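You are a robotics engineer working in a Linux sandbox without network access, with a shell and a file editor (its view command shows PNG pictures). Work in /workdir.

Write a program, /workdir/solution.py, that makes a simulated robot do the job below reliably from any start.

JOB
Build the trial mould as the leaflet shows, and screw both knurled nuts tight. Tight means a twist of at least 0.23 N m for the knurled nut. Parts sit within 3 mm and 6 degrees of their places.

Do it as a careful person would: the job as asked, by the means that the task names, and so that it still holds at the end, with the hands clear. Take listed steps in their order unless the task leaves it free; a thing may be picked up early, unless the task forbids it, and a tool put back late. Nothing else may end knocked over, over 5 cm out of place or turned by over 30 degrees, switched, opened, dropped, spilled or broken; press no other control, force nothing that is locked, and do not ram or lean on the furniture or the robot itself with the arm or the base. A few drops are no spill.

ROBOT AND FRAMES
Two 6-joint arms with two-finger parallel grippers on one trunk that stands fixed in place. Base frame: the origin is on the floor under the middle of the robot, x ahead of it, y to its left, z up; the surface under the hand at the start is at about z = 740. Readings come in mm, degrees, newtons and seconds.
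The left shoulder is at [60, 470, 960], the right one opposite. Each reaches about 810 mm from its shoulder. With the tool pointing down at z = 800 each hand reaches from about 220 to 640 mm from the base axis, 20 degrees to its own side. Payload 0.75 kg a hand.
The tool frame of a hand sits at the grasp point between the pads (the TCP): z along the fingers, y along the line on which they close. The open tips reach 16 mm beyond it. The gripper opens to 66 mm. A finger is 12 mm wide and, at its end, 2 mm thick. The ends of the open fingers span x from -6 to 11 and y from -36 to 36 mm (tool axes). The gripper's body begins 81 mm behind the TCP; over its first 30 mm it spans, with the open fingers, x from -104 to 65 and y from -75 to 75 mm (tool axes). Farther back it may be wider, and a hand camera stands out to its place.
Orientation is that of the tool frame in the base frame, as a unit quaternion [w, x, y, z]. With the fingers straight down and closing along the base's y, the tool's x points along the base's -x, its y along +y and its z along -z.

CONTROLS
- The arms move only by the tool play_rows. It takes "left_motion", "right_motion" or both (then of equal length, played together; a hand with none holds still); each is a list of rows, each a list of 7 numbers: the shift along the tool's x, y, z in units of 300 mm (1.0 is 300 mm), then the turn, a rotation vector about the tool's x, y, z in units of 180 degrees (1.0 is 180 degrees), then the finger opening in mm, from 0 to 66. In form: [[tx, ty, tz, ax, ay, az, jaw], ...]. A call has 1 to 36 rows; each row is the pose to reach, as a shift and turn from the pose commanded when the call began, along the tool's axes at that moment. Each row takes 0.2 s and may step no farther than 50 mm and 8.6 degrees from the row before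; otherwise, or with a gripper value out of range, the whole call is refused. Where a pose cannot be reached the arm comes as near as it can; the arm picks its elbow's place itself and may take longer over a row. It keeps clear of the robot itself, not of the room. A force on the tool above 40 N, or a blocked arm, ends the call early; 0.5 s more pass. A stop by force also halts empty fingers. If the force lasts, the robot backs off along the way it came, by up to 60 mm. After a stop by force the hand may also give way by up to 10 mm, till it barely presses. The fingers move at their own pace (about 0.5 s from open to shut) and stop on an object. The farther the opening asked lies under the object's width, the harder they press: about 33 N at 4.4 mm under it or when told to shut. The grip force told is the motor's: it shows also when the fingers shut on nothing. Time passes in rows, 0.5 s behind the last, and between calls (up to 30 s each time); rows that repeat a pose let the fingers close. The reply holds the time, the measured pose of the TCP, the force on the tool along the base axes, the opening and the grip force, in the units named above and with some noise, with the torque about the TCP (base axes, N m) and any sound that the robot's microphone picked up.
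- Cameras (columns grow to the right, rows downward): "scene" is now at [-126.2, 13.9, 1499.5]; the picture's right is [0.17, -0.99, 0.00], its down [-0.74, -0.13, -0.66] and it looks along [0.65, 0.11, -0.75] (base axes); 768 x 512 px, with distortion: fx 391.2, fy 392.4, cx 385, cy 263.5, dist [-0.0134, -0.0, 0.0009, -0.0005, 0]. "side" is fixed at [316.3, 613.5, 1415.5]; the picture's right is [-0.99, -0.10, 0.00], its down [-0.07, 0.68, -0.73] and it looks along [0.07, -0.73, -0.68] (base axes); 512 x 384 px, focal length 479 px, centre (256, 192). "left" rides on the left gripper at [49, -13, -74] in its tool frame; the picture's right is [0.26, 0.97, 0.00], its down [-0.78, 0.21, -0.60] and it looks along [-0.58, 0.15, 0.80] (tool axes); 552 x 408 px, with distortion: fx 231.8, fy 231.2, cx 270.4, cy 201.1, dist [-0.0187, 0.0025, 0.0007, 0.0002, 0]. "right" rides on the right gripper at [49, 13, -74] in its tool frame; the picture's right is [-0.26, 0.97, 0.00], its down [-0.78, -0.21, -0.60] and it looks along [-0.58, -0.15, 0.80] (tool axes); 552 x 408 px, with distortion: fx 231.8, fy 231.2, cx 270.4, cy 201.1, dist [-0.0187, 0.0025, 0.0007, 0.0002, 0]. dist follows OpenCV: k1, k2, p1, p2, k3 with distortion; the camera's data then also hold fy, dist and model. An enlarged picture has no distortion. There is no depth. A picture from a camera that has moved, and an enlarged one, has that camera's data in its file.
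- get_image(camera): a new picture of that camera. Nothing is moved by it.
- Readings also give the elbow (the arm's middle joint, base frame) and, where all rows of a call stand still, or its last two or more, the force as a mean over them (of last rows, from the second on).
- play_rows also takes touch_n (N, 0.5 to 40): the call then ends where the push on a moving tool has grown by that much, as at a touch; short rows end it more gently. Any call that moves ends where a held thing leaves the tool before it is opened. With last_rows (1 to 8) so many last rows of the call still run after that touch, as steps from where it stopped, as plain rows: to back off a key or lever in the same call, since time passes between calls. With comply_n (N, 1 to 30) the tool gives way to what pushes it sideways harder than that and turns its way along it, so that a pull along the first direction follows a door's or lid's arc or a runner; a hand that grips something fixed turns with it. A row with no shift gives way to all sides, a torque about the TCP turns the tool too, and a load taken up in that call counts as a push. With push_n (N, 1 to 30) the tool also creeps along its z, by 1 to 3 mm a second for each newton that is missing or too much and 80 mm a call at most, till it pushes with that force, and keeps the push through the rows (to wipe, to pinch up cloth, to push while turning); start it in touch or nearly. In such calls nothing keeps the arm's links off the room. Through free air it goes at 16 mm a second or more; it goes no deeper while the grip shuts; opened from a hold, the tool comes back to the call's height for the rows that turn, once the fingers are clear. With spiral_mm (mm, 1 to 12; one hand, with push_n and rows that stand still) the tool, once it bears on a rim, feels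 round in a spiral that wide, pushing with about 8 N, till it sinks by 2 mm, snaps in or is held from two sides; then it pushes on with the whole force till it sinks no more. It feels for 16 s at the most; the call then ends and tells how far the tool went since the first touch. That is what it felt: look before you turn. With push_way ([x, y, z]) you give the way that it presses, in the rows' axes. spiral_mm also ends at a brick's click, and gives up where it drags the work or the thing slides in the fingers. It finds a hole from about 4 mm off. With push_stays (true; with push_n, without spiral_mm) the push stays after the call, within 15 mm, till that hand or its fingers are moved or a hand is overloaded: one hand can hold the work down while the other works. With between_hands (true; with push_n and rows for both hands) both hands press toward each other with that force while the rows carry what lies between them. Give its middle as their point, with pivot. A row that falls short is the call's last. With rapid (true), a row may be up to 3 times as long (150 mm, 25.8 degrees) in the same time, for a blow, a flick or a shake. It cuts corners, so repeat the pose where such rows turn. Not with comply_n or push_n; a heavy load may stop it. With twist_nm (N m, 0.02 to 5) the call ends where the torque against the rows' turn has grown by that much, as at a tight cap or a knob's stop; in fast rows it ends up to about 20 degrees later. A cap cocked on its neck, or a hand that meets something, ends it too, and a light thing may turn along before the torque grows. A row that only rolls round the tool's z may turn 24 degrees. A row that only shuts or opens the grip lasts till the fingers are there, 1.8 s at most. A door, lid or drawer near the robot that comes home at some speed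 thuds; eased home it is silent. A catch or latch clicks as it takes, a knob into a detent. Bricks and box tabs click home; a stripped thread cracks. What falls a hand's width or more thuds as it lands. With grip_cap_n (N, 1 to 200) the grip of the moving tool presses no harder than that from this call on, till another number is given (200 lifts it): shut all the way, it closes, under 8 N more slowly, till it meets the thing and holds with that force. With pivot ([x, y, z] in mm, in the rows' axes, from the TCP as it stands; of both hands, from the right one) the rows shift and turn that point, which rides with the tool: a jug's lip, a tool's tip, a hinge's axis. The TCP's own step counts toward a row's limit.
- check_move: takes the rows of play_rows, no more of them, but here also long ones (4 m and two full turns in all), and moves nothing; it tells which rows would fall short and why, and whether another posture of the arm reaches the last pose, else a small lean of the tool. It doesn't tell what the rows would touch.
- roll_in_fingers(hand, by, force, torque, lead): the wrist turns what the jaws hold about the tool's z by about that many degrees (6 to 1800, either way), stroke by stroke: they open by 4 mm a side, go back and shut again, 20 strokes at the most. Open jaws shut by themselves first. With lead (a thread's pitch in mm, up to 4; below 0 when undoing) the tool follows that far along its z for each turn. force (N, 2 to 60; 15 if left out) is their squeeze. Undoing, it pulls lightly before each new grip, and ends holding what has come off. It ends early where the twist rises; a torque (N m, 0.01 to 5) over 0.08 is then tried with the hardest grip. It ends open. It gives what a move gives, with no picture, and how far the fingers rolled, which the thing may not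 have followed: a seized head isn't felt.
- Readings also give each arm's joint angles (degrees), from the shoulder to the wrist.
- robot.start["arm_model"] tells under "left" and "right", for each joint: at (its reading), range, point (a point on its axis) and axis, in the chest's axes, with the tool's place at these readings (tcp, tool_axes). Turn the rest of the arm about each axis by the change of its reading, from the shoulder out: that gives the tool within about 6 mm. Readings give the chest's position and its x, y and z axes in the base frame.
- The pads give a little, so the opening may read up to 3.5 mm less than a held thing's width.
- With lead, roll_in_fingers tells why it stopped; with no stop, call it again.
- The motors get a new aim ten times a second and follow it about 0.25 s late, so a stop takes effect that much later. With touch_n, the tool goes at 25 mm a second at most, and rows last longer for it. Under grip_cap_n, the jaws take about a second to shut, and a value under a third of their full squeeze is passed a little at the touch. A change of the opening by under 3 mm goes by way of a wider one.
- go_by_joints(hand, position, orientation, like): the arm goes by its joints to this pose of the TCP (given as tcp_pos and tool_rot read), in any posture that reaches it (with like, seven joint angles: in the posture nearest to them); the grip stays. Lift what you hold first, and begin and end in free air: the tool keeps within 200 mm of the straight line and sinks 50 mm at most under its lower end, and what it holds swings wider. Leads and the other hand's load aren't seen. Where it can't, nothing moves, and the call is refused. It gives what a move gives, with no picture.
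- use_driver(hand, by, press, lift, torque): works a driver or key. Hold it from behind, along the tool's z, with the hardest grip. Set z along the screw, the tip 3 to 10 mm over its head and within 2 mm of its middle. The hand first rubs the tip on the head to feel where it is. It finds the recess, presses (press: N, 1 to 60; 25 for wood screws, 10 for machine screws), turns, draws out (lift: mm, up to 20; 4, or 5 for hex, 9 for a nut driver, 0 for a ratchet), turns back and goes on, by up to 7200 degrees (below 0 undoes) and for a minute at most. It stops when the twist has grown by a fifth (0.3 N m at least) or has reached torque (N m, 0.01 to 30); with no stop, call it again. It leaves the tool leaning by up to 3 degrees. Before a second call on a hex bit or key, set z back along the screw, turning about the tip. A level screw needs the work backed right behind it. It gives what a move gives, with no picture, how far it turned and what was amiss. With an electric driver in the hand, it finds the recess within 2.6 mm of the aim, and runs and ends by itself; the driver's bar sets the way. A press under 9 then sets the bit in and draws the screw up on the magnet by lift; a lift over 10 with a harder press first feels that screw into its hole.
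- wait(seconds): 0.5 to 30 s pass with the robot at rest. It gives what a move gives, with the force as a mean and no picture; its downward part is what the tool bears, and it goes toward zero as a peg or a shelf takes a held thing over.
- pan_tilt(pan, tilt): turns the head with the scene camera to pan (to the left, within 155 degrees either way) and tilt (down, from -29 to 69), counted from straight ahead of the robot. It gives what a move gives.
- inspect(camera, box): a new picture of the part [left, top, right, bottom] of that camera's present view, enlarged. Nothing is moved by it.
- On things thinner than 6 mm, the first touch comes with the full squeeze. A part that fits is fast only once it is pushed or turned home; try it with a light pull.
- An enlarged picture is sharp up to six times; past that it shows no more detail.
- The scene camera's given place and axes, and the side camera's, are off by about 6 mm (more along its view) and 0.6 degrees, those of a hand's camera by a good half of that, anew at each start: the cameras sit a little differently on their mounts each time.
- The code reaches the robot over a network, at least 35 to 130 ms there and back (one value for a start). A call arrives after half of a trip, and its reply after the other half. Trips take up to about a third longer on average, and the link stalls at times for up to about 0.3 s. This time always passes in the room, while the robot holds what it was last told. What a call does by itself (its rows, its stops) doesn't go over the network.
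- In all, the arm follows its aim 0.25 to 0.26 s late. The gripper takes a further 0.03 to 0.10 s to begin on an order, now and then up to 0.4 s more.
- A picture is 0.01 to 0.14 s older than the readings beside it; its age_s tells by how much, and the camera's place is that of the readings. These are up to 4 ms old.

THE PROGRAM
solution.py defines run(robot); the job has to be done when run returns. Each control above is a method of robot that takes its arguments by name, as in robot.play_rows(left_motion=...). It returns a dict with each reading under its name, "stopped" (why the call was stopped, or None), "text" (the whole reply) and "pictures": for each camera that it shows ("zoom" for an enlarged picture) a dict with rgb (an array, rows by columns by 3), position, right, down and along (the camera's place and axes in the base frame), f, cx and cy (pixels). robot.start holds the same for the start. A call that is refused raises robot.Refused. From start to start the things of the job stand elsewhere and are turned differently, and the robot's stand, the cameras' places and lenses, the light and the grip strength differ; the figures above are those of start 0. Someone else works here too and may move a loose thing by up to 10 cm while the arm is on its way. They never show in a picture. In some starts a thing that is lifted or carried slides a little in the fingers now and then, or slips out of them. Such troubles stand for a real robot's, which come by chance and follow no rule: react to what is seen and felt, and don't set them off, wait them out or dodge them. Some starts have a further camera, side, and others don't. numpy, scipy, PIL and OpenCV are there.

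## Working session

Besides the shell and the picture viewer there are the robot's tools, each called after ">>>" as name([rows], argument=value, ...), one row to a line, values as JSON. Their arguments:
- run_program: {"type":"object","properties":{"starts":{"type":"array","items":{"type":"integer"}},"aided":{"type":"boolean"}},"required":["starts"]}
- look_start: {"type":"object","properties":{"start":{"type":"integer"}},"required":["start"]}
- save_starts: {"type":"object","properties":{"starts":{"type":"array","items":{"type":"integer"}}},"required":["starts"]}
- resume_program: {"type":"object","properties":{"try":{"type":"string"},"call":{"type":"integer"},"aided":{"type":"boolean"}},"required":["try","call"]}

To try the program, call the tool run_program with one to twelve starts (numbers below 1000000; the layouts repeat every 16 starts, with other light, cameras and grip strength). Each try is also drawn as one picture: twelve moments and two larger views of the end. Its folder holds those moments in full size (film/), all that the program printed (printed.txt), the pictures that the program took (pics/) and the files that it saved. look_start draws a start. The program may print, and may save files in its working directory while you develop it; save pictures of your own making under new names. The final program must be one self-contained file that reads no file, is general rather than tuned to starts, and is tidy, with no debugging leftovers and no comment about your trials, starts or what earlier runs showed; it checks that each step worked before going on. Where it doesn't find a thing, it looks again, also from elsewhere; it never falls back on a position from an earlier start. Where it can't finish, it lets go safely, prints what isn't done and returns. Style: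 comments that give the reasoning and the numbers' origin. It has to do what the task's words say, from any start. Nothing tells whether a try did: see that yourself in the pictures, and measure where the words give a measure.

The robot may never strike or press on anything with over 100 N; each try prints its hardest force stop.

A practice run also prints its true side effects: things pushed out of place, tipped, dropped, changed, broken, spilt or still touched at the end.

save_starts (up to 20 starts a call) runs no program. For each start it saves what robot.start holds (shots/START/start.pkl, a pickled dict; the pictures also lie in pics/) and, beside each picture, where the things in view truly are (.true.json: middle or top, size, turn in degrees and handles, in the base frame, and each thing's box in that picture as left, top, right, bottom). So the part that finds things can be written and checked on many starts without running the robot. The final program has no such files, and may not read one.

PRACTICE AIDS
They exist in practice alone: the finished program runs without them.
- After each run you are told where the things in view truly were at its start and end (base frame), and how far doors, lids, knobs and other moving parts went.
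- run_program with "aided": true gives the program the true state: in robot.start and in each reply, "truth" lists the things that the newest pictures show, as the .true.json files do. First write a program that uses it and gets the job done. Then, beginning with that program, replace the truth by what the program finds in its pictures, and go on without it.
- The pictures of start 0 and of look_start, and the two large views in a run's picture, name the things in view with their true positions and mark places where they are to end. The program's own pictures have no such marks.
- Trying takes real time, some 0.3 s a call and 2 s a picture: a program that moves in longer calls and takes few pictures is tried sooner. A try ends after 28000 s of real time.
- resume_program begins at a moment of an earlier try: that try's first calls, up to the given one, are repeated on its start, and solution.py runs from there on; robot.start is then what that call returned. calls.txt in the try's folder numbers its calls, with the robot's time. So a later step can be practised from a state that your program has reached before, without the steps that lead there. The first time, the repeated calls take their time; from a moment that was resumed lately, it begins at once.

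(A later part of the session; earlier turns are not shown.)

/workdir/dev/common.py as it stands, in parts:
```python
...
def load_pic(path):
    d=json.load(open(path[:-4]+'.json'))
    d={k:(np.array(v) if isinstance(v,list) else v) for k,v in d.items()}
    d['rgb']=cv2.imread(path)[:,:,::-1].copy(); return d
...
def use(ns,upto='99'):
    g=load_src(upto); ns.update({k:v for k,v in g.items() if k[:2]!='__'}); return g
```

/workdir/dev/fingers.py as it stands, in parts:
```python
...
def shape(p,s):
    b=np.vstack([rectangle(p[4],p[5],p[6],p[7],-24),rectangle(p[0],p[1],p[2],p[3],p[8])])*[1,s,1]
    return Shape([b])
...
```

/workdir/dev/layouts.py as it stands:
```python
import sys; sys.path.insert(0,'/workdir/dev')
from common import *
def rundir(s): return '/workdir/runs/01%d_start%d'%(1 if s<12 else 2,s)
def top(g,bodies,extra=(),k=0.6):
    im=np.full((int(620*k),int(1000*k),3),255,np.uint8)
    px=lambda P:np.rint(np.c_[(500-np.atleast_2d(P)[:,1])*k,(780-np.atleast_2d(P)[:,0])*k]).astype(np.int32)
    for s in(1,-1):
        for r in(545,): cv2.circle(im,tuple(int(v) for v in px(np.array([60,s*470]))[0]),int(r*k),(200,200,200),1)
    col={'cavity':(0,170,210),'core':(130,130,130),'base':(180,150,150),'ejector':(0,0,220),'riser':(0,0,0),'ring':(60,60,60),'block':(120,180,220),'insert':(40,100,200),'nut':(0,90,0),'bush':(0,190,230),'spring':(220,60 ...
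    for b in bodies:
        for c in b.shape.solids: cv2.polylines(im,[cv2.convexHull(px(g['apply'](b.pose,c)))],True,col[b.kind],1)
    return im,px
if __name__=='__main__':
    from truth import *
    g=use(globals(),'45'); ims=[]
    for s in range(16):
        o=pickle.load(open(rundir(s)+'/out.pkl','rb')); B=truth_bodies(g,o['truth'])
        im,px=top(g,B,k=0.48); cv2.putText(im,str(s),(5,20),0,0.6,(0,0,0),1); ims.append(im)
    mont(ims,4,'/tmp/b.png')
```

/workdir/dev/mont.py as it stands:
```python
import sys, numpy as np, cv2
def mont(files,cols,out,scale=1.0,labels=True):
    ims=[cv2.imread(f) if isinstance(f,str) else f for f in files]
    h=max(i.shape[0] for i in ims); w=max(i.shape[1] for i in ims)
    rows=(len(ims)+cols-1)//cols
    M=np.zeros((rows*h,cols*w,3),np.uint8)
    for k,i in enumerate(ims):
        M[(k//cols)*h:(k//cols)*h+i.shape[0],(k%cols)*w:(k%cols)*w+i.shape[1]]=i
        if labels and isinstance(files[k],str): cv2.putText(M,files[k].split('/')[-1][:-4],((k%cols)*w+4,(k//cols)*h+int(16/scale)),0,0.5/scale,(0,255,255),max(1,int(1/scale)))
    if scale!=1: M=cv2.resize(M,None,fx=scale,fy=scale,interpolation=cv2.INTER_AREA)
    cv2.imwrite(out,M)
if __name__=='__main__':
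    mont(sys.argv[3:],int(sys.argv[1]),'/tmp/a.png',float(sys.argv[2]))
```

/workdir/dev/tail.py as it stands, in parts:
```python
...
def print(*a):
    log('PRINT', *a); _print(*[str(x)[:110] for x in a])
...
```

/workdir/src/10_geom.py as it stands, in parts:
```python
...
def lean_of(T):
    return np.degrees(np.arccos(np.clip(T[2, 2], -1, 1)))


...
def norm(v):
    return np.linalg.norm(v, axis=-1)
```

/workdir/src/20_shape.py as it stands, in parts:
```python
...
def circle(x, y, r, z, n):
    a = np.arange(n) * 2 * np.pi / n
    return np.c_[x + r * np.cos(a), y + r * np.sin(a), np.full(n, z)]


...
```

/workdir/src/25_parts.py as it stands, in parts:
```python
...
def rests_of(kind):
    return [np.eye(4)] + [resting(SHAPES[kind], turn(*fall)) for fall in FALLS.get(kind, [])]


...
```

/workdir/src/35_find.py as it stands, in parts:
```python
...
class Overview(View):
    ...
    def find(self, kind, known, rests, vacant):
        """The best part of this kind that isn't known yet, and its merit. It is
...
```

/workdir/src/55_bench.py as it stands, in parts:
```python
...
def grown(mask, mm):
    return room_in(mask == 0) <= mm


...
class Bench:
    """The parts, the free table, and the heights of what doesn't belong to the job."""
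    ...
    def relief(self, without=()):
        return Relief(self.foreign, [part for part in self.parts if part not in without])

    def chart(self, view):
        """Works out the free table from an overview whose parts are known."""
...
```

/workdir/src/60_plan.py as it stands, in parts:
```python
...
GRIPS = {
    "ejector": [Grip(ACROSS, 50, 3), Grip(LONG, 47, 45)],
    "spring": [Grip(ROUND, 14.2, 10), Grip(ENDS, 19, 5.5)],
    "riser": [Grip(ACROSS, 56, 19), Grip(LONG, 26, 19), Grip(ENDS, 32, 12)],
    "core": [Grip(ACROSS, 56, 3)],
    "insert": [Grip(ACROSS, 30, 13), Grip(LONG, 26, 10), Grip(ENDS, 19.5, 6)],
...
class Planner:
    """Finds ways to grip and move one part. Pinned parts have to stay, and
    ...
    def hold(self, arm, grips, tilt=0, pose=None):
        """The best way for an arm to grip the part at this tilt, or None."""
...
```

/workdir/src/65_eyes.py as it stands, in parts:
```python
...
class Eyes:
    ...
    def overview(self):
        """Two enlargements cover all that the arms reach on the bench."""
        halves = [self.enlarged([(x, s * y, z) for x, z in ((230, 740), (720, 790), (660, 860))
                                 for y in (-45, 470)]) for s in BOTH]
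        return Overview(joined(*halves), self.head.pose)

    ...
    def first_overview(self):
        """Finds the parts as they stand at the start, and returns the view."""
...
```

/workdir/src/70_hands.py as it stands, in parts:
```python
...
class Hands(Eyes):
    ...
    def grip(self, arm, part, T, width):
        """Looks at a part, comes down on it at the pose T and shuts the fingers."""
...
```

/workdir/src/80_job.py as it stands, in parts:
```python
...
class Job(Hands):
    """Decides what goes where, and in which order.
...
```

```bash
cd /workdir && cat src/42_hand.py src/50_arm.py
```

```text
# The gripper in its tool frame, measured in the cameras' pictures; a finger's y
# counts from its pad. The pads' middle lies 2.5 mm off the TCP along x.
TIP, PAD_X = 16.5, 2.5
WEDGE = np.vstack([rectangle(-17, 15.3, 4, 20.9, -24.8), rectangle(-2.7, 7.9, 0, 0.2, TIP)])
FINGER = [np.vstack([rectangle(-17, 15.3, 1, 21, -24.8), rectangle(-3.5, 8.5, 0, 2, TIP)]),
          np.vstack([rectangle(-25, 22, 2, 27, -45), rectangle(-17, 17, 1, 22, -24.8)]),
          box(-25, 22, 2, 27, -81, -45)]
OUTLINES = {s: Shape([WEDGE * (1, s, 1)]) for s in BOTH}
FINGERS = {s: Shape([block * (1, s, 1) for block in FINGER]) for s in BOTH}
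PALM = Shape([box(-23, 23, -75, 75, -111, -81),          # the fingers' rail
              box(23, 66, -28, 28, -100, -70),           # the camera
              box(-104, -23, -32, 32, -145, -97),        # the housing opposite
              box(-40, 35, -38, 38, -HAND - 30, -111)])


def gripper(tool, opening, margin=1.5):
    """The two fingers and, last, the palm."""
    return [Body(FINGERS[s], tool @ upright(0, s * opening / 2, 0), margin)
            for s in BOTH] + [Body(PALM, tool, margin)]


def skin(blocks, step):
    """Points about step mm apart on the faces of these blocks."""
    points = []
    for c in blocks:
        u, v, w = np.meshgrid(*[np.linspace(0, 1, int(norm(c[k] - c[0]) / step) + 2)
                                for k in (1, 3, 4)])
        outer = (u % 1 == 0) | (v % 1 == 0) | (w % 1 == 0)
        u, v, w = u[outer], v[outer], w[outer]
        ring = np.c_[(1 - u) * (1 - v), u * (1 - v), u * v, (1 - u) * v]
        points.append(np.c_[ring * (1 - w[:, None]), ring * w[:, None]] @ c)
    return np.vstack(points)


# The palm is taken as 4 mm larger, so that it keeps off the table too.
FINGER_SKIN = skin(FINGER, 5)
PALM_SKIN = skin([c + 4 * np.sign(c - c.mean(0)) for c in PALM.solids], 8)


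def gripper_skin(opening):
    finger = FINGER_SKIN + (0, opening / 2, 0)
    return np.vstack([finger, finger * (1, -1, 1), PALM_SKIN])


def tool_at(point, yaw, tilt):
    """The tool's pose that has its pads, 4 mm behind the tips, straight over a
    point and the tips' lowest corner level with it. The fingers close along
    the y axis turned by yaw, and are tilted about that line."""
    R = turn(2, yaw) @ turn(1, tilt) @ DOWN
    pad = R @ (PAD_X, 0, TIP - 4)
    lowest = min((R @ (PAD_X + s * 6, 0, TIP))[2] for s in BOTH)
    return frame(R, point - np.r_[pad[:2], lowest])


class Calibration:
    """Where a tool truly is, given where it is read.

    The difference is taken as a Gaussian process: an offset of each joint, part
    fixed, part changing slowly with posture and part growing with the load, and
    a rigid offset between the robot's frame and that of the head's pictures.
    Every look of the hand's camera at known parts adds a sample.
    """

    FIXED = np.array([1.2, 1.0, 1.0, 2.5, 4.0, 2.0])        # degrees per joint
    CHANGING = np.array([0.12, 0.3, 0.24, 0.2, 0.4, 0.16])
    OVER = np.array([60.0, 45, 45, 60, 45, 180])            # degrees of posture
    PER_NEWTON = np.array([0.01, 0.06, 0.06, 0.04, 0.06, 0.01])
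    RIGID = np.r_[6, 6, 1, np.radians([0.35, 0.35, 0.3])]
    IN_TOOL = np.r_[0.6, 0.6, 0.6, np.radians([0.15, 0.15, 0.15])]
    SCATTER = np.diag(np.r_[0.3, 0.3, 0.3, np.radians([0.12, 0.12, 0.12])] ** 2)
    KEPT = 40                                               # samples

    def __init__(self, shoulder):
        self.shoulder = shoulder
        self.load = 0.0
        self.samples, self.offsets, self.noises = [], [], []
        self.weights, self.residual = np.zeros((0, 0)), np.zeros(6)
        # The joints' offsets turn the tool by degrees, but shift it by no more
        # than some 6 mm in the middle of the bench.
        J = jacobian(shoulder, inverse(shoulder, frame(DOWN, (500, shoulder[1] / 8, 850))))[:3]
        self.fixed = np.linalg.cholesky(np.linalg.inv(np.diag(self.FIXED ** -2) + J.T @ J / 36))

    def describe(self, read):
        """The posture, and the offset's basis: its steady and changing parts."""
        q = inverse(self.shoulder, read)
        J = jacobian(self.shoulder, q)
        rigid = np.eye(6)
        rigid[:3, 3:] = np.cross(np.eye(3), read[:3, 3] - (480, 0, TABLE)).T
        return q, np.hstack([J @ self.fixed, J * self.PER_NEWTON * self.load, rigid * self.RIGID,
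                             np.kron(np.eye(2), read[:3, :3]) * self.IN_TOOL]), J * self.CHANGING

    def kernel(self, a, b):
        near = np.exp(-0.5 * (((a[0] - b[0]) / self.OVER) ** 2).sum())
        return a[1] @ b[1].T + near * a[2] @ b[2].T

    def add(self, read, true, covariance):
        for kept, new in ((self.samples, self.describe(read)), (self.offsets, gap(read, true)),
                          (self.noises, covariance + self.SCATTER)):
            kept[:] = kept[1 - self.KEPT:] + [new]
        K = np.block([[self.kernel(a, b) for b in self.samples] for a in self.samples])
        self.weights = np.linalg.inv(K + block_diag(*self.noises))
        # The moves that follow a look count on exactly what it saw.
        self.residual = gap(read, true) - self.offset(read)[0]

    def offset(self, read):
        """The expected offset at this reading, and its covariance."""
        here = self.describe(read)
        k = np.hstack([np.zeros((6, 0))] + [self.kernel(here, s) for s in self.samples])
        gain = k @ self.weights
        return gain @ np.ravel(self.offsets), self.kernel(here, here) - gain @ k.T + self.SCATTER

    def true(self, read):
        return nudged(read, self.offset(read)[0] + self.residual, read[:3, 3])

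    def reading(self, true):
        """The reading at which the tool is truly at this pose."""
        read = true
        for _ in range(3):
            read = nudged(true, -self.offset(read)[0] - self.residual, true[:3, 3])
        return read


# --------------------------------------------------------------------------
# Moving an arm
# --------------------------------------------------------------------------

class Trouble(Exception):
    """A step didn't work out; the text says what was seen."""


class Arm:
    """Brings a tool to true poses, and knows what it holds.

    A soft joint rests at its command plus a sag, and lags by a band of friction
    against the way it last moved. Every command is corrected by both, and the
    sag, which changes with posture and load, is learnt from each miss.
    """

    # Degrees per joint, measured at a reach of 500 mm.
    SAG = np.array([0, 1.25, 0.6, 0, 0, 0])
    BAND = np.array([0.3, 0.8, 0.4, 0.1, 0.1, 0.38])
    STILL = np.array([0.03, 0.04, 0.06, 0.06, 0.08, 0.2])   # 0.3 mm: no move at all
    STIFFNESS = np.array([2.0, 3.0, 3.0, 1.0, 1.0, 1.0])    # N m per degree
    # Swing and roll come from one side to a fine pose, so that friction acts alike.
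    ASIDE = np.array([0.3, 0, 0, 0, 0, 0.5])
    STRETCH = 575           # the robot stops short at about 594

    def __init__(self, robot, hand):
        self.robot, self.hand = robot, hand
        self.shoulder = (np.array(robot.start["arm_model"][hand]["point"][1])
                         + robot.start["chest position"])
        self.side = np.sign(self.shoulder[1])
        self.calibration = Calibration(self.shoulder)
        self.sag, self.free_sag, self.jaw = self.SAG.copy(), None, 66.0
        self.held = self.grip = None    # the part, and its pose in the tool's frame
        self.taken_from = None          # where on the table it can be put back
        self.picture = self.view = self.in_view = None      # of its camera's last look
        self.take(robot.start)
        self.mount = inv(self.read) @ told_pose(robot.start["pictures"][hand])
        self.mount_fitted = False
        # Out of the way of the other arm, and of the head's view of the bench.
        self.parking = frame(DOWN, (260, self.side * 520, 1060))
        self.lose_step()

    def take(self, reply):
        w, x, y, z = reply[self.hand + "_tool_rot"]
        self.read = frame(Rotation.from_quat([x, y, z, w]).as_matrix(),
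                          reply[self.hand + "_tcp_pos"])
        self.q = inverse(self.shoulder, self.read)
        self.width = reply[self.hand + "_gripper_width"]
        self.squeezes = reply[self.hand + "_gripper_force"] > 8
        self.reply = reply

    @property
    def tool(self):
        return self.calibration.true(self.read)

    def joints(self, T):
        return inverse(self.shoulder, self.calibration.reading(T))

    def distance(self, P):
        """How far points are from the shoulder, seen from above."""
        return norm(np.asarray(P)[..., :2] - self.shoulder[:2])

    def reaches(self, T):
        if stretch(self.shoulder, T) > self.STRETCH:
            return False
        # The tool rolls by 175 degrees either way and the wrist bends by 126.
        q = inverse(self.shoulder, T)
        return abs(q[5]) < 155 and 20 < q[4] < 118 and abs(q[3]) < 80

    def skin(self):
        """Points on the gripper and on what it holds, in the tool's frame."""
        if not self.held:
            return gripper_skin(self.jaw)
        shape = self.held.shape
        around = skin([box(*np.c_[shape.low, shape.high].ravel())], 8)
        return np.vstack([gripper_skin(self.width), apply(self.grip, around)])

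    def lose_step(self):
        """Rows count from the commanded pose, which is unknown at the start and
        after a stop; it can only be guessed."""
        self.command, self.in_step = forward(self.shoulder, self.q - self.sag), False

    def resync(self):
        """A move by joints to where the arm is, in free air, sets it anew."""
        x, y, z, w = Rotation.from_matrix(self.command[:3, :3]).as_quat()
        try:
            self.take(self.robot.go_by_joints(
                hand=self.hand, position=self.command[:3, 3].tolist(), orientation=[w, x, y, z],
                like=list(self.reply[self.hand + "_joint angles"])))
            self.in_step = True
        except self.robot.Refused:
            pass

    def send(self, poses, **options):
        """Plays commanded poses as rows."""
        rows, last = [], self.command
        for T in poses:
            step = gap(last, T)
            # A row may step 50 mm and 8.6 degrees.
            n = int(max(norm(step[:3]) / 48, np.degrees(norm(step[3:])) / 8.3)) + 1
            rows += [nudged(last, step * k / n, last[:3, 3]) for k in range(1, n + 1)]
            last = T
        for first in range(0, len(rows), 36):
            batch = [inv(self.command) @ T for T in rows[first:first + 36]]
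            motion = [np.r_[T[:3, 3] / 300, rotvec(T[:3, :3]) / np.pi, self.jaw].tolist()
                      for T in batch]
            try:
                self.take(self.robot.play_rows(**{self.hand + "_motion": motion}, **options))
            except self.robot.Refused as refusal:
                raise Trouble(f"a move of the {self.hand} arm was refused: {refusal}")
            self.command = rows[first + len(batch) - 1]
            if self.reply["stopped"] or "out of reach" in self.reply["text"]:
                self.lose_step()
                raise Trouble(f"the {self.hand} arm {self.reply['stopped'] or 'fell short'}")

    def follow(self, path, learn=0.3):
        """Leads the readings along a path of joint angles; this share of the
        miss at its end is put down to the sag."""
        way, at, commands = np.zeros(6), self.q, []
        for q in path:
            moves = np.abs(q - at) > self.STILL
            way, at = np.where(moves, np.sign(q - at), way), np.where(moves, q, at)
            commands.append(forward(self.shoulder, q - self.sag + way * self.BAND))
        self.send(commands)
        if self.in_step:
            self.sag += learn * np.clip(self.q - path[-1], -3, 3)

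    def line(self, start, end, step):
        """Joint angles along a straight line between true poses."""
        start, end = self.calibration.reading(start), self.calibration.reading(end)
        d = gap(start, end)
        n = int(max(norm(d[:3]) / step, np.degrees(norm(d[3:])) / min(8, step))) + 1
        return [inverse(self.shoulder, nudged(start, d * k / n, start[:3, 3]))
                for k in range(1, n + 1)]

    def move(self, T, step=10, learn=0.3):
        self.follow(self.line(self.tool, T, step), learn)

    def settle(self, T, within):
        """Comes down onto a pose from just above, anew until the tool is within
        so many mm of it sideways; every move scatters by some 0.5 mm."""
        if not self.in_step:
            self.move(raised(T, 25))
            self.resync()
        for attempt in range(6):
            top = self.joints(raised(T, 9))
            down = self.line(raised(T, 9), T, 2.4)
            self.follow([top + self.ASIDE] * 2 + down, 0.5)
            miss = gap(T, self.tool)
            if (np.hypot(norm(miss[:2]), 25 * miss[5]) < within * (1 + 0.15 * attempt)
                    and abs(miss[2]) < 2):
                return

    def descend(self, T, step, learn=0.3):
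        """Straight down to the height of a pose, without stirring the other joints."""
        tool = self.tool
        self.follow(self.line(tool, raised(tool, T[2, 3] - tool[2, 3]), step), learn)

    def stir(self, radius, depth):
        """One round of a spiral, aimed so far below where the tool is now."""
        tool, turns = self.tool, np.linspace(0, 1.25, 11)[1:]
        offsets = np.c_[np.cos(2 * np.pi * turns), np.sin(2 * np.pi * turns)]
        offsets *= radius * np.minimum(1, 4 * turns)[:, None]
        self.follow([self.joints(shifted(tool, (x, y, -depth))) for x, y in offsets], learn=0)

    def peck(self, T, lift, depth):
        """Lifts the tool, brings it over the pose T and aims so far below that."""
        top = self.joints(raised(T, lift))
        self.follow([self.joints(raised(self.tool, lift)), top + self.ASIDE, top + self.ASIDE]
                    + self.line(raised(T, lift), raised(T, -depth), 2.4), learn=0)

    def relax(self):
        """Stops pressing on whatever the tool touches."""
        self.follow([self.q], learn=0)

    def take_load(self, newtons):
        """Expects the sag of so much weight in the fingers from now on."""
        if not self.calibration.load:
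            self.free_sag = self.sag.copy()
        torques = -jacobian(self.shoulder, self.q)[2] * newtons * np.degrees(1) / 1000
        self.sag = self.free_sag + torques / self.STIFFNESS
        self.calibration.load = newtons

    def set_jaw(self, opening):
        self.jaw = float(np.clip(opening, 0, 66))
        self.send([self.command])

    def shut_on(self, name, width):
        """Far enough under the width for the full squeeze, and to tell an empty
        grip. The pads give by up to 3.5 mm."""
        self.set_jaw(width - 12)
        if not -4.5 < self.width - width < 2:
            raise Trouble(f"the fingers shut to {self.width:.0f} mm on the {name}")

    def roll(self, degrees, **options):
        """Turns the last joint alone, clockwise from above if the tool points
        down. Returns whether it got there, rather than being stopped by twist."""
        n = int(abs(degrees) / 8) + 1
        try:
            self.send([self.command @ upright(0, 0, 0, degrees * k / n)
                       for k in range(1, n + 1)], **options)
        except Trouble:
            if "torque grew" not in str(self.reply["stopped"]):
                raise
        return not self.reply["stopped"]

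    @property
    def twist(self):
        """The torque (N m) against a clockwise roll, with the joint's own friction."""
        return -self.read[:3, 2] @ self.reply[self.hand + "_wrist_torque"]
```

```bash
cd /workdir && cat > dev/slips.py <<'E'
import pickle,glob,sys,numpy as np
from scipy.spatial.transform import Rotation
np.set_printoptions(precision=0,suppress=True,linewidth=200)
for f in sorted(glob.glob('/workdir/runs/*/rec.pkl')):
    if len(sys.argv)>1 and not any(a in f for a in sys.argv[1:]): continue
    try: start,rec,*more=pickle.load(open(f,'rb'))
    except Exception as e: continue
    off=more[1] if more else 0
    for i,(n,k,r) in enumerate(rec):
        if isinstance(r,dict) and 'left the tool' in str(r.get('stopped')):
            h='left' if 'left_motion' in k else 'right'
            # the shut
            j=max(j for j in range(i) if isinstance(rec[j][2],dict) and rec[j][2].get(h+'_gripper_force',99)<8) if i else 0
            rr=[x[2] for x in rec[j:i+1] if isinstance(x[2],dict) and h+'_tcp_pos' in x[2]]
            p0=np.array(rr[1][h+'_tcp_pos']); p=np.array(r[h+'_tcp_pos'])
            w,x,y,z=r[h+'_tool_rot']; R=Rotation.from_quat([x,y,z,w]).as_matrix()
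            before=[t for x in rec[max(0,j-12):j] if isinstance(x[2],dict) for t in x[2].get('truth',[])]
            t0=min(before[::-1],key=lambda t:np.linalg.norm(np.array(t['centre'])-p0),default=None)
            if t0 is None: continue
            allb={tuple(t['centre']) for x in rec[:j] if isinstance(x[2],dict) for t in x[2].get('truth',[]) if t['name']==t0['name']}
            after=[t for x in rec[i+1:i+12] if isinstance(x[2],dict) for t in x[2].get('truth',[]) if t['name']==t0['name'] and tuple(t['centre']) not in allb]
            t1=after[-1] if after else None
            print(f.split('/')[-2],i+off,t0['name'][:14],r['stopped'].split('(')[0][-8:],'dt %.1f'%(r['time']-rr[1]['time']),'calls',i-j,'rise %.0f'%(p[2]-p0[2]),'went %.0f'%np.linalg.norm((p-p0)[:2]),'tilt %.0f'%np.degrees(np.arccos(-R[2,2])),'z',R[:2,2]*10,'y',R[:2,1]*10,'from',np.array(t0['centre']),'land',t1 and (np.array(t1['centre'])[:2]-p[:2]), t1 and t1['centre'][2], t1 and t1.get('tilt'))
E
python dev/slips.py
```

```text
015_start2 62 mould base pla n row 4  dt 11.6 calls 8 rise -1 went 142 tilt 23 z [3. 2.] y [-6.  8.] from [540. -25. 796.] land None None None
016_start3 227 riser block n row 8  dt 3.8 calls 3 rise 145 went 9 tilt 2 z [-0. -0.] y [-1. 10.] from [ 328. -105.  756.] land None None None
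018_start1 506 knurled nut n row 4  dt 2.8 calls 3 rise 55 went 1 tilt 2 z [ 0. -0.] y [6. 8.] from [440. 214. 851.] land [-1.  2.] 851.0 0
018_start1 521 knurled nut n row 5  dt 2.1 calls 2 rise 26 went 2 tilt 2 z [0. 0.] y [6. 8.] from [438. 214. 851.] land [-2.  4.] 851.0 0
020_start1 556 knurled nut  row 17  dt 9.4 calls 4 rise 0 went 20 tilt 3 z [0. 0.] y [ 5. -9.] from [438. 217. 846.] land [-13. -16.] 844.0 0
020_start1 656 knurled nut  row 19  dt 9.8 calls 4 rise 0 went 12 tilt 2 z [0. 0.] y [ -2. -10.] from [466. 121. 846.] land [-41.  90.] 844.0 0
023_start3 147 ejector plate n row 1  dt 0.0 calls 1 rise 0 went 0 tilt 1 z [-0. -0.] y [-10.  -0.] from [ 318. -105.  776.] land None None None
023_start3 299 locating ring n row 3  dt 0.0 calls 1 rise 0 went 0 tilt 11 z [2. 1.] y [-5.  9.] from [ 357. -195.  745.] land [-8. 68.] 746.0 0
023_start3 438 cavity plate n row 6  dt 3.8 calls 3 rise 128 went 69 tilt 1 z [-0. -0.] y [-10.   2.] from [ 345. -172.  758.] land [-36.  21.] 750.0 0
023_start6 488 guide bush n row 3  dt 0.0 calls 1 rise 0 went 0 tilt 3 z [-1.  0.] y [7. 7.] from [472. 123. 774.] land [-4.  2.] 753.0 0
026_start5 151 ejector plate n row 2  dt 0.0 calls 1 rise 0 went 0 tilt 4 z [ 1. -0.] y [-9. -3.] from [398. -21. 771.] land [ -0. -12.] 770.0 0
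035_start14 225 core plate n row 8  dt 3.9 calls 3 rise 45 went 135 tilt 6 z [-0. -1.] y [10. -1.] from [493.  90. 749.] land [98. 67.] 749.0 0
035_start14 446 locating ring n row 3  dt 0.0 calls 1 rise 0 went 0 tilt 2 z [-0.  0.] y [-8.  6.] from [434. -37. 746.] land [ 2. -0.] 745.0 0
035_start15 43 core plate n row 1  dt 0.0 calls 2 rise 0 went 0 tilt 3 z [ 0. -0.] y [10.  1.] from [455. 355. 777.] land [ 3. 12.] 749.0 0
035_start15 587 locating ring n row 2  dt 0.0 calls 1 rise 0 went 0 tilt 3 z [ 0. -0.] y [8. 6.] from [364.  32. 753.] land [ 0. 16.] 745.0 0
035_start26 31 copper insert n row 3  dt 0.0 calls 1 rise 0 went 0 tilt 2 z [ 0. -0.] y [7. 8.] from [ 537. -161.  750.] land [5. 9.] 750.0 0
```

```bash
cd /workdir && cat dev/common.py dev/t_map.py; cat runs/036_start112/pics/008_zoom.json; ls runs/036_start112/pics | grep zoom.png | tr '\n' ' '; cat src/35_find.py
```

```text
import sys, os, json, glob, pickle, time
import numpy as np, cv2
np.set_printoptions(precision=2,suppress=True,linewidth=200)
sys.path.insert(0,'/workdir/dev')
from mont import mont
def load_src(upto='99'):
    g={}
    for f in sorted(glob.glob('/workdir/src/*.py')):
        if os.path.basename(f)[:2]<=upto: exec(compile(open(f).read(),f,'exec'),g)
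    return g
def load_pic(path):
    d=json.load(open(path[:-4]+'.json'))
    d={k:(np.array(v) if isinstance(v,list) else v) for k,v in d.items()}
    d['rgb']=cv2.imread(path)[:,:,::-1].copy(); return d
KIND={'mould base plate':'base','ejector plate':'ejector','core plate':'core','cavity plate':'cavity','riser block':'riser','return spring':'spring','copper insert':'insert','guide bush':'bush','sprue bush':'sprue','locating ring':'ring','knurled nut':'nut'}
D6=np.array([1,1,1,57.2958,57.2958,57.2958])
def use(ns,upto='99'):
    g=load_src(upto); ns.update({k:v for k,v in g.items() if k[:2]!='__'}); return g
import sys; sys.path.insert(0,'/workdir/dev')
from common import *
from layouts import rundir
g=use(globals(),'55')
def get(s):
    f=f'/tmp/found{s}.pkl'
    o=pickle.load(open(rundir(s)+'/out.pkl','rb')); p=joined(*o['tiles']); v=Overview(p,told_pose(p))
    if not os.path.exists(f):
        known=[]
        for k,K in KINDS.items():
            for i in range(K.count): known.append(v.find(k,known)[1])
        fr=Free([v],v.eye,np.array([6,6,8,.5,.5,.5]))
        for it in range(2): fine_fit([(v,b) for b in known],[fr]+[b.sliding(15) for b in known],known,1.0)
        pickle.dump((v.pose,[(b.kind,b.pose) for b in known]),open(f,'wb'))
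    v.pose,L=pickle.load(open(f,'rb')); b=Bench(); b.parts=[Part(*l) for l in L]; b.mould=b.of_kind('base'); b.chart(v)
    return b,v
def show(b,keep=None):
    H=b.relief().grown[0]; im=np.full(H.shape+(3,),255,np.uint8); im[b.free]=(200,255,200)
    if keep is not None: im[keep]=(255,220,170)
    im[H>0]=np.c_[H[H>0],np.full((H>0).sum(),60),255-H[H>0]]
    for s in(1,-1): cv2.circle(im,(700+s*470,-40),545,(150,150,150),2)
    return im[::-1,::-1][100:720,220:1180].copy()
if __name__=='__main__':
    ims=[]
    for s in map(int,sys.argv[1:]):
        b,v=get(s); im=show(b); cv2.putText(im,str(s),(5,40),0,1.4,(0,0,0),3); ims.append(im)
    mont(ims,4,'/tmp/a.png',0.48)
{"position": [-126.2, -0.0, 1497.7], "right": [-0.0003, -1.0, 0.0], "down": [-0.7655, 0.0002, -0.6435], "along": [0.6435, -0.0002, -0.7655], "f": 1108.4, "cx": 679.6, "cy": 219.7, "age_s": 0.045}008_zoom.png 009_zoom.png 047_zoom.png 048_zoom.png 267_zoom.png 268_zoom.png 513_zoom.png 514_zoom.png 541_zoom.png 542_zoom.png 543_zoom.png 544_zoom.png 570_zoom.png 571_zoom.png 

# --------------------------------------------------------------------------
# Finding the parts in the head's picture of the bench
# --------------------------------------------------------------------------

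class Part(Body):
    """A thing on the bench. doubt is how far off its place may be (mm)."""

    def __init__(self, kind, pose):
        super().__init__(SHAPES[kind], pose)
        self.kind, self.name = kind, KINDS[kind].name
        self.doubt = 1.0
        self.set_aside = 0      # how often it has been in another part's way
        self.strayed = False    # found anew, so perhaps not the way up it seems to be

    @property
    def fallen(self):
        return lean_of(self.pose) > 30

    @property
    def top(self):
        return apply(self.pose, self.shape.corners)[:, 2].max()

    @property
    def on_table(self):
        return apply(self.pose, self.shape.corners)[:, 2].min() < TABLE + 5

    def distance(self, points):
        """From the nearest of these points to the box or can that it fits in."""
        Q = np.abs(apply(inv(self.pose), points) - self.shape.middle)
        half = self.shape.high - self.shape.middle
        if KINDS[self.kind].period == 0:
            Q, half = np.c_[norm(Q[:, :2]), Q[:, 2]], half[1:]
        return norm(np.maximum(Q - half, 0)).min(initial=np.inf)

    def sliding(self, doubt=None):
        """The freedom of a thing that rests on something level."""
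        mm = self.doubt if doubt is None else doubt
        is_round = KINDS[self.kind].period == 0 and lean_of(self.pose) % 180 < 1
        degrees = 0 if is_round else np.degrees(mm / self.shape.radius)
        return Free([self], self.middle, np.array([mm, mm, 0, 0, 0, degrees]))


def joined(left, right):
    """One picture from two overlapping enlargements of a camera's view."""
    k = left["f"] / right["f"]
    dx, dy = left["cx"] - k * right["cx"], left["cy"] - k * right["cy"]
    rows, columns = left["rgb"].shape[:2]
    shift = np.array([[k, 0, dx], [0, k, dy]]) + [0, 0, (k - 1) * PIXEL_MIDDLE]
    rgb = cv2.warpAffine(right["rgb"], shift, (int(dx + k * columns), rows),
                         flags=cv2.INTER_CUBIC, borderMode=cv2.BORDER_REPLICATE)
    # Blended, so that the seam makes no edge.
    share = np.clip((columns - 2 - np.arange(columns)) / (columns - dx - 4), 0, 1)[:, None]
    rgb[:, :columns] = share * left["rgb"] + (1 - share) * rgb[:, :columns]
    return dict(left, rgb=rgb)


def disc(radius):
    return cv2.getStructuringElement(cv2.MORPH_ELLIPSE, (2 * int(radius) + 1,) * 2)


def silhouette(view, bodies, grow=0):
    mask = np.zeros(view.size[::-1], np.uint8)
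    for body in bodies:
        for corners in body.shape.solids:
            uv = np.rint(view.project(apply(body.pose, corners))).astype(np.int32)
            cv2.fillConvexPoly(mask, cv2.convexHull(uv), 1)
    return (cv2.dilate(mask, disc(grow)) if grow else mask) > 0


def best_near(view, kind, spot, rest, known):
    """Parts in this attitude near a spot, shifted and turned to where their edges fit."""
    shape, askew = SHAPES[kind], lean_of(rest) % 180 > 1
    reach = 6 + 0.6 * shape.radius
    steps = np.arange(-reach, reach, max(1.5, reach / 20))
    shifts = np.array(list(itertools.product(steps, steps, [0])))
    slack = 1 + int(shape.radius > 30 or view.scale(spot) > 1.5)
    found = []
    for yaw in np.arange(0, 360 if askew else max(KINDS[kind].period, 1),
                         min(15, np.degrees(5 / shape.radius))):
        part = Part(kind, upright(spot[0], spot[1], TABLE, yaw) @ rest)
        trace = Trace(view, part, [])
        if len(trace) > 10:
            _, uv, normals = (a[::len(trace) // 120 + 1] for a in trace.pixels())
            moved = view.project(part.middle + shifts) - view.project(part.middle)
            score = view.edge_score(uv + moved[:, None], normals, slack).mean(1)
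            part.pose = shifted(part.pose, shifts[score.argmax()])
            found.append((score.max(), part))
    best = [part for _, part in sorted(found, key=lambda f: -f[0])[:4 if askew else 2]]
    for part in best:
        # A long part's long edges fit wherever it is along them.
        if shape.radius > 30:
            coarse_fit([Trace(view, part, [])], part.sliding(0.1 * shape.radius), 1, 1500)
        fine_fit([(view, part)], [part.sliding(3)], known, 2.0)
    return best


class Overview(View):
    """Much of the bench, about a pixel to the millimetre; a hand's fingers may
    be in front of it."""

    def __init__(self, picture, pose, fingers=()):
        super().__init__(picture, pose)
        self.fingers = list(fingers)
        middle = np.array([(x, y, TABLE) for x in range(370, 600, 4) for y in range(-200, 200, 4)])
        middle = self.project(middle[~hidden_by(fingers, middle, self.eye)])
        u, v = np.rint(middle[self.inside(middle)]).astype(int).T
        # The table's colour is the commonest one there; the median, taken anew
        # over the nearer half of the samples, closes in on it.
        logs = np.log(self.smooth + 3)
        r, g, b = logs.transpose(2, 0, 1)
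        tint = np.dstack([logs.mean(2), r - g, g - b])
        table = np.median(tint[v, u], 0)
        for _ in range(3):
            off = norm((tint[v, u] - table) * [0.1, 1, 1])
            table = np.median(tint[v, u][off <= np.median(off)], 0)
        self.tint = tint - table
        # Bare table has that tint, shadows included, and no edge runs across it.
        soft = cv2.GaussianBlur(self.tint, (0, 0), 1.2)
        slope = np.hypot(*np.gradient(self.tint[..., 0]))
        even = ((norm(soft[..., 1:]) < 0.03) & (np.abs(soft[..., 0] + 0.15) < 0.4)
                & (slope < 0.035)).astype(np.uint8)
        _, labels = cv2.connectedComponents(cv2.erode(even, disc(1)), connectivity=4)
        counts = np.bincount(labels[v, u], minlength=labels.max() + 1)
        bare = (counts > 0.1 * counts[1:].max())[labels] & (labels > 0)
        self.bare = cv2.dilate(bare.astype(np.uint8), disc(3)) > 0
        self.plain = cv2.dilate(even, disc(2)) > 0
        self.bench = np.zeros_like(even)
        cv2.fillConvexPoly(self.bench, cv2.convexHull(cv2.findNonZero(bare.astype(np.uint8))), 1)

    def on_level(self, uv, z):
        ray = self.pose[:3, :3] @ np.r_[(uv - self.centre) / self.f, 1]
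        return self.eye + ray * (z - self.eye[2]) / ray[2]

    def likeness(self, kind):
        mean, spread = KINDS[kind].colour.astype(np.float32)
        return np.exp(-0.5 * (((self.tint - mean) / spread) ** 4).sum(2))

    def spots(self, kind, likeness, known):
        """Places of this kind's colour that have bare table around them, the best first."""
        size = SHAPES[kind].high - SHAPES[kind].low
        taken = silhouette(self, known, 3)
        new, width = likeness * ~taken * self.bench, size[:2].min()
        score = (cv2.GaussianBlur(new, (0, 0), 0.3 * width)
                 - cv2.blur(new, (int(3 * size[:2].max()),) * 2))
        around = cv2.blur((self.plain | taken).astype(np.float32), (int(size[0] + 50),) * 2)
        score *= np.clip(around / 0.55, 0, 1) ** 2
        for _ in range(30):
            _, best, _, uv = cv2.minMaxLoc(score)
            if best > 0.08:
                yield self.on_level(np.array(uv), TABLE + min(size[2], 20) / 2)
            cv2.circle(score, uv, int(0.35 * size[:2].sum()), 0, -1)

    def merit(self, part, known, likeness):
        """From 0 to 1: edges where they should be, its colour inside them, and
        table or other parts around them."""
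        edges, _ = agreement([self], [part], known)
        inside, taken = silhouette(self, [part]), silhouette(self, known, 4)
        band = silhouette(self, [part], 12) & ~silhouette(self, [part], 5)
        own = inside & ~taken
        shown = self.inside(self.project(apply(part.pose, part.shape.corners)))
        if own.sum() < 0.4 * inside.sum() + 1 or shown.mean() < 0.8:
            return 0.0
        colour = min(1, likeness[own].mean() / 0.5)
        apart = 1 - likeness[band & ~taken].sum() / band.sum()
        return edges * colour * apart * min(1, (self.plain | taken)[band].mean() / 0.6)

    def find(self, kind, known, rests, vacant):
        """The best part of this kind that isn't known yet, and its merit. It is
        looked for in these attitudes, where the function vacant allows."""
        likeness, known, best = self.likeness(kind), known + self.fingers, (0.0, None)
        spots = (spot for spot in self.spots(kind, likeness, known) if vacant(kind, spot))
        for spot in itertools.islice(spots, 8):
            for rest in rests:
                for part in best_near(self, kind, spot, rest, known):
                    # In doubt, it is taken to be upright.
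                    merit = self.merit(part, known, likeness) * (0.9 if part.fallen else 1)
                    best = max(best, (merit, part), key=lambda b: b[0])
            if best[0] > 0.62:
                break
        return best
```

```bash
cd /workdir && cat > dev/clean.py <<'E'
# clean.py: rebuilds the chart of a run from its pictures
import sys; sys.path.insert(0,'/workdir/dev')
from common import *
g=use(globals())
class FA(Arm):
    def __init__(s,side): s.shoulder=np.array([60,470.*side,960]); s.hand='LR'[side<0]; s.side=side
class FR:
    def __init__(s,run): s.d='/workdir/runs/%s/pics/'%run; s.q=[]
    def pan_tilt(s,**k): pass
    def get_image(s,camera):
        p=load_pic(sorted(glob.glob(s.d+'*_scene.png'))[1]); return {'pictures':{camera:p}}
    def inspect(s,**k): return {'pictures':{'zoom':load_pic(s.d+'%03d_zoom.png'%s.q.pop(0))}}
def job(run):
    J=Job.__new__(Job); J.robot=FR(run); J.bench=Bench(); J.arms=[FA(1),FA(-1)]; J.mirages=[]; J.begun=False
    z=[int(os.path.basename(f)[:3]) for f in sorted(glob.glob(J.robot.d+'*_zoom.png'))]
    J.robot.q=z[:2]; v=J.first_overview(); J.bench.chart(v); J.begun=True; J.zooms=z; J.view=v
    return J
def show(b,keep=None):
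    H=b.relief().grown[0]; im=np.full(H.shape+(3,),255,np.uint8); im[b.free]=(200,255,200)
    if keep is not None: im[keep]=(255,220,170)
    im[H>0]=np.c_[H[H>0],np.full((H>0).sum(),60),255-H[H>0]]
    for s in(1,-1): cv2.circle(im,(700+s*470,-40),545,(150,150,150),2)
    return im[::-1,::-1][100:720,220:1250].copy()
E
cat > /tmp/t1.py <<'E'
import sys; sys.path.insert(0,'/workdir/dev')
from clean import *
ims=[]
for run,z in (('036_start112',513),('036_start111',469)):
    J=job(run); b=J.bench; J.robot.q=[z,z+1]; v=J.overview()
    b.parts=[]; b.mould=[]
    m,p=v.find('bush',[],rests_of('bush'),lambda k,s: norm(s[:2]-((387,-351) if '112' in run else (661,-168)))<25); print(m,p.middle,lean_of(p.pose),p.pose[:3,2]); b.parts=[p]
    ims+= [show(b), cv2.resize(v.rgb[:,:,::-1],(1030,int(1030*v.rgb.shape[0]/v.rgb.shape[1])))]
    for cr in (0,1):
        P=Planner(b,p,cramped=cr)
        for arm in J.arms:
            print(cr,arm.hand,[(t,round(h.cost,1),h.grip.width) for t in range(-44,45,4) for h in [P.hold(arm,GRIPS['bush'],t)] if h])
cv2.imwrite('/tmp/a.png',np.vstack(ims))
E
python /tmp/t1.py
```

```text
0.5046987980437305 [ 377.41 -354.89  750.91] 76.0 [-0.95 -0.21  0.24]
0 L []
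0 R []
1 L []
1 R []
0.662330047672876 [ 653.1  -172.27  752.55] 180.0 [ 0.  0. -1.]
0 L []
0 R []
1 L []
1 R []
```

View /tmp/a.png

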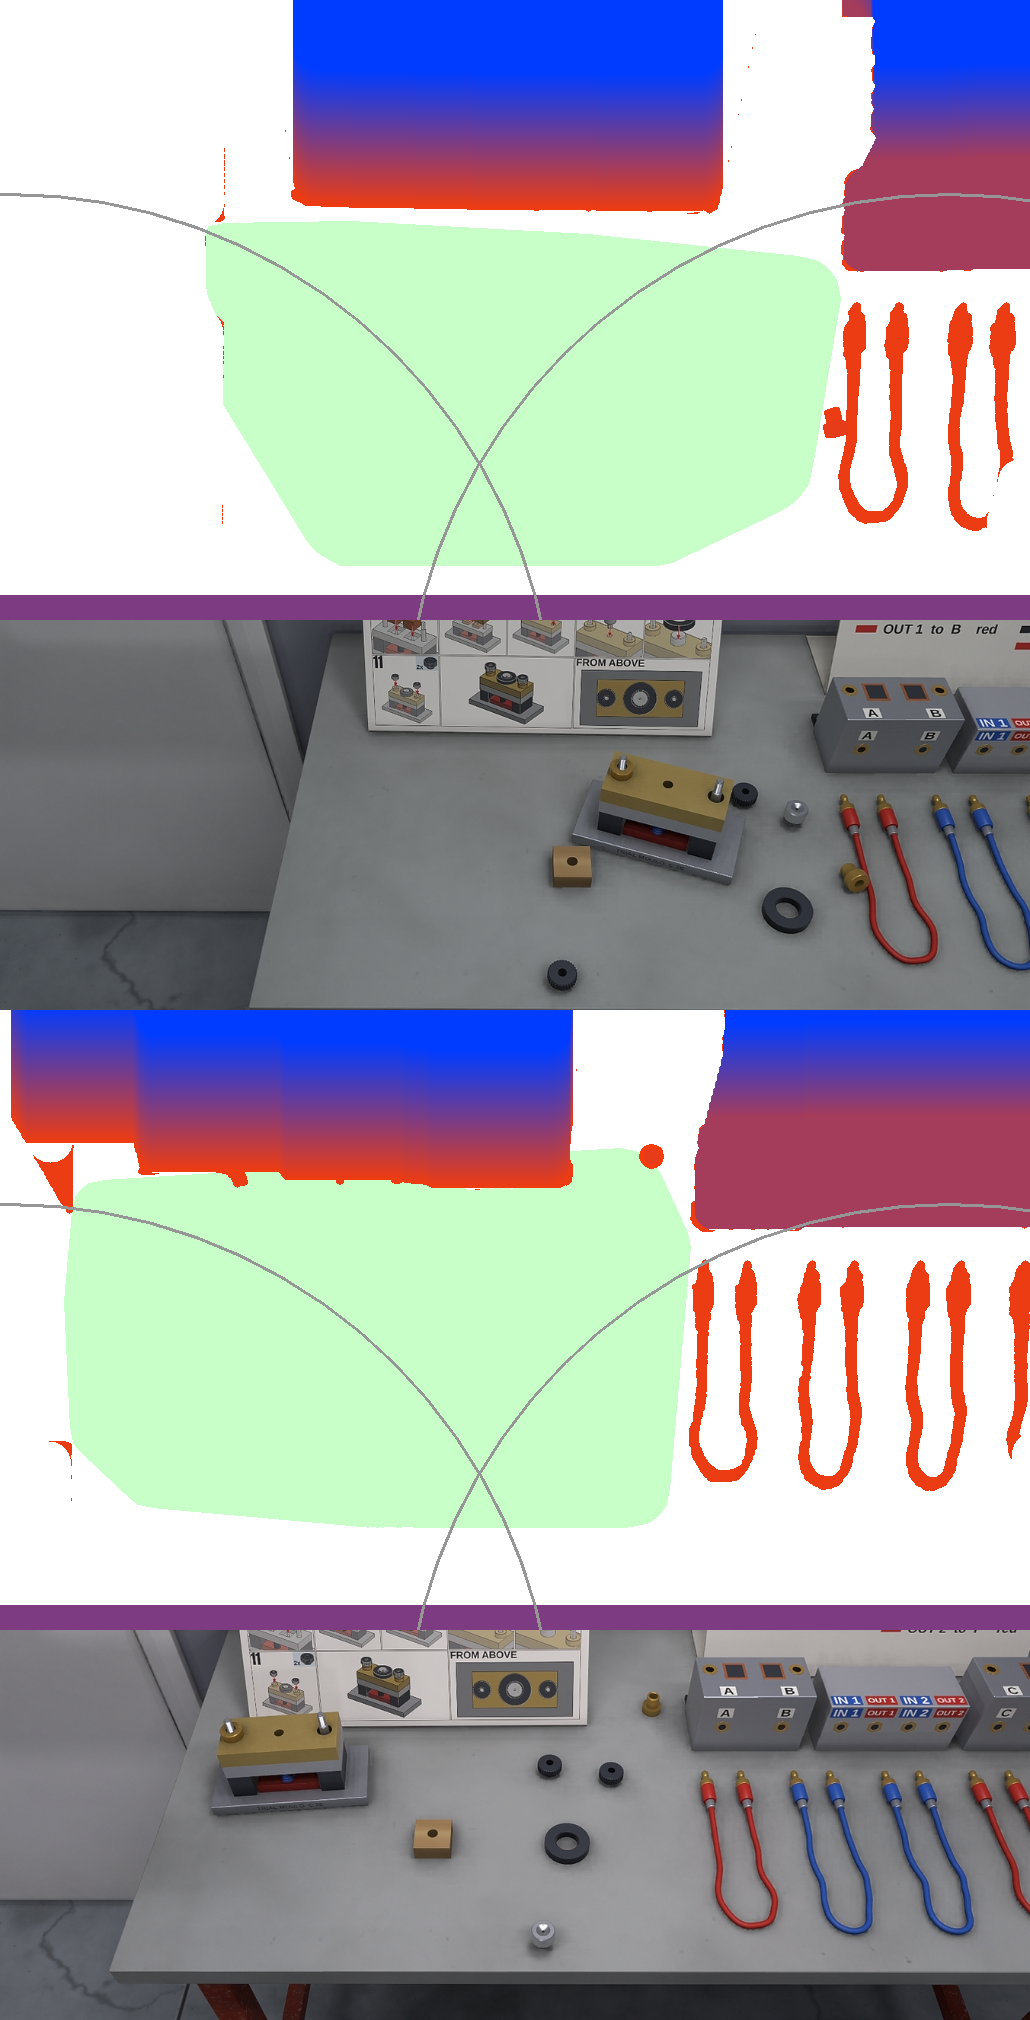

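```bash
cd /workdir && cat > dev/slips.py <<'E'
import pickle,glob,sys,numpy as np
from scipy.spatial.transform import Rotation
np.set_printoptions(precision=0,suppress=True,linewidth=200)
for f in sorted(glob.glob('/workdir/runs/*/rec.pkl')):
    if len(sys.argv)>1 and not any(a in f for a in sys.argv[1:]): continue
    try: start,rec,*more=pickle.load(open(f,'rb'))
    except Exception as e: continue
    off=more[1] if more else 0
    for i,(n,k,r) in enumerate(rec):
        if isinstance(r,dict) and 'left the tool' in str(r.get('stopped')):
            h='left' if 'left_motion' in k else 'right'
            try: j=max(j for j in range(i) if isinstance(rec[j][2],dict) and rec[j][2].get(h+'_gripper_force',99)<8)
            except ValueError: continue
            rr=[x[2] for x in rec[j:i+1] if isinstance(x[2],dict) and h+'_tcp_pos' in x[2]]
            p0=np.array(rr[1][h+'_tcp_pos']); p=np.array(r[h+'_tcp_pos'])
            w,x,y,z=r[h+'_tool_rot']; R=Rotation.from_quat([x,y,z,w]).as_matrix()
            before=[t for x in rec[max(0,j-12):j] if isinstance(x[2],dict) for t in x[2].get('truth',[])]
            t0=min(before[::-1],key=lambda t:np.linalg.norm(np.array(t['centre'])-p0),default=None)
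            if t0 is None: continue
            allb={tuple(t['centre']) for x in rec[:j] if isinstance(x[2],dict) for t in x[2].get('truth',[]) if t['name']==t0['name']}
            after=[t for x in rec[i+1:i+12] if isinstance(x[2],dict) for t in x[2].get('truth',[]) if t['name']==t0['name'] and tuple(t['centre']) not in allb]
            t1=after[-1] if after else None
            print(f.split('/')[-2],i+off,t0['name'][:12],r['stopped'].split('(')[0][-7:],'/',len(k[h+'_motion']),[ (round(x['time']-rr[0]['time'],1),round(x[h+'_gripper_width']),round(x[h+'_gripper_force']),round(x[h+'_tcp_pos'][2]-p0[2])) for x in rr[-4:]],'went',(p-p0)[:2],'tilt %.0f'%np.degrees(np.arccos(-R[2,2])),'land',t1 and (np.array(t1['centre'])-t0['centre']), t1 and t1.get('tilt'))
E
python dev/slips.py 016 023 024 025 026 027 028 029 03; ls runs | tr '\n' ' '; grep -h "left the tool" runs/024*/printed.txt | head
```

```text
016_start3 227 riser block  row 8  / 18 [(0.0, 66, 0, 0), (0.9, 56, 30, 0), (2.6, 56, 30, 22), (4.7, 44, 0, 145)] went [9. 1.] tilt 2 land None None
023_start3 147 ejector plat  row 1  / 12 [(0.0, 38, 0, -4), (0.8, 38, 0, 0)] went [0. 0.] tilt 1 land None None
023_start3 299 locating rin  row 3  / 3 [(0.0, 30, 0, 7), (1.2, 18, 0, 0)] went [0. 0.] tilt 11 land [1. 0. 1.] 0
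023_start3 438 cavity plate  row 6  / 6 [(0.0, 66, 0, 0), (1.0, 56, 30, 0), (2.6, 56, 30, 27), (4.8, 44, 0, 128)] went [ 66. -19.] tilt 1 land [29.  3. -8.] 0
023_start6 488 guide bush  row 3  / 11 [(0.0, 12, 0, -19), (1.1, 12, 0, 0)] went [0. 0.] tilt 3 land [  5.   1. -21.] 0
026_start5 151 ejector plat  row 2  / 16 [(0.0, 38, 0, -15), (1.0, 38, 0, 0)] went [0. 0.] tilt 4 land [ 4.  0. -1.] 0
035_start14 225 core plate  row 8  / 9 [(0.0, 66, 0, -1), (1.1, 56, 34, 0), (2.7, 56, 33, 24), (5.0, 44, 0, 45)] went [-103.  -87.] tilt 6 land [ -4. -12.   0.] 0
035_start14 446 locating rin  row 3  / 13 [(0.0, 49, 1, -20), (1.2, 39, 0, 0)] went [0. 0.] tilt 2 land [ 4.  3. -1.] 0
035_start15 43 core plate  row 1  / 4 [(0.0, 44, 0, 0), (1.2, 44, 0, 0)] went [0. 0.] tilt 3 land [-27. -21. -28.] 0
035_start15 587 locating rin  row 2  / 16 [(0.0, 38, 0, -11), (1.0, 38, 0, 0)] went [0. 0.] tilt 3 land [ 0.  1. -8.] 0
035_start26 31 copper inser  row 3  / 14 [(0.0, 30, 0, -4), (1.2, 18, 0, 0)] went [0. 0.] tilt 2 land [4. 9. 0.] 0
002_start0 003_start0 004_start0 005_start0 006_start0 007_start0 008_start0 009_start0 010_start1 010_start5 010_start6 011_start0 011_start1 011_start10 011_start11 011_start2 011_start3 011_start4 011_start5 011_start6 011_start7 011_start8 011_start9 012_start12 012_start13 012_start14 012_start15 013_start0 013_start10 013_start14 014_start0 014_start14 015_start1 015_start14 015_start2 016_start1 016_start3 016_start4 017_start1 018_start1 019_start1 020_start1 021_start1 022_start1 023_start0 023_start2 023_start3 023_start4 023_start6 023_start7 024_start1 024_start12 024_start4 025_start1 026_start10 026_start11 026_start12 026_start5 026_start8 026_start9 027_start4 028_start2 029_start4 030_start1 031_start1 032_start1 033_start1 034_start13 034_start14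 035_start13 035_start14 035_start15 035_start17 035_start26 036_start110 036_start111 036_start112 036_start113 036_start114 036_start115 
```

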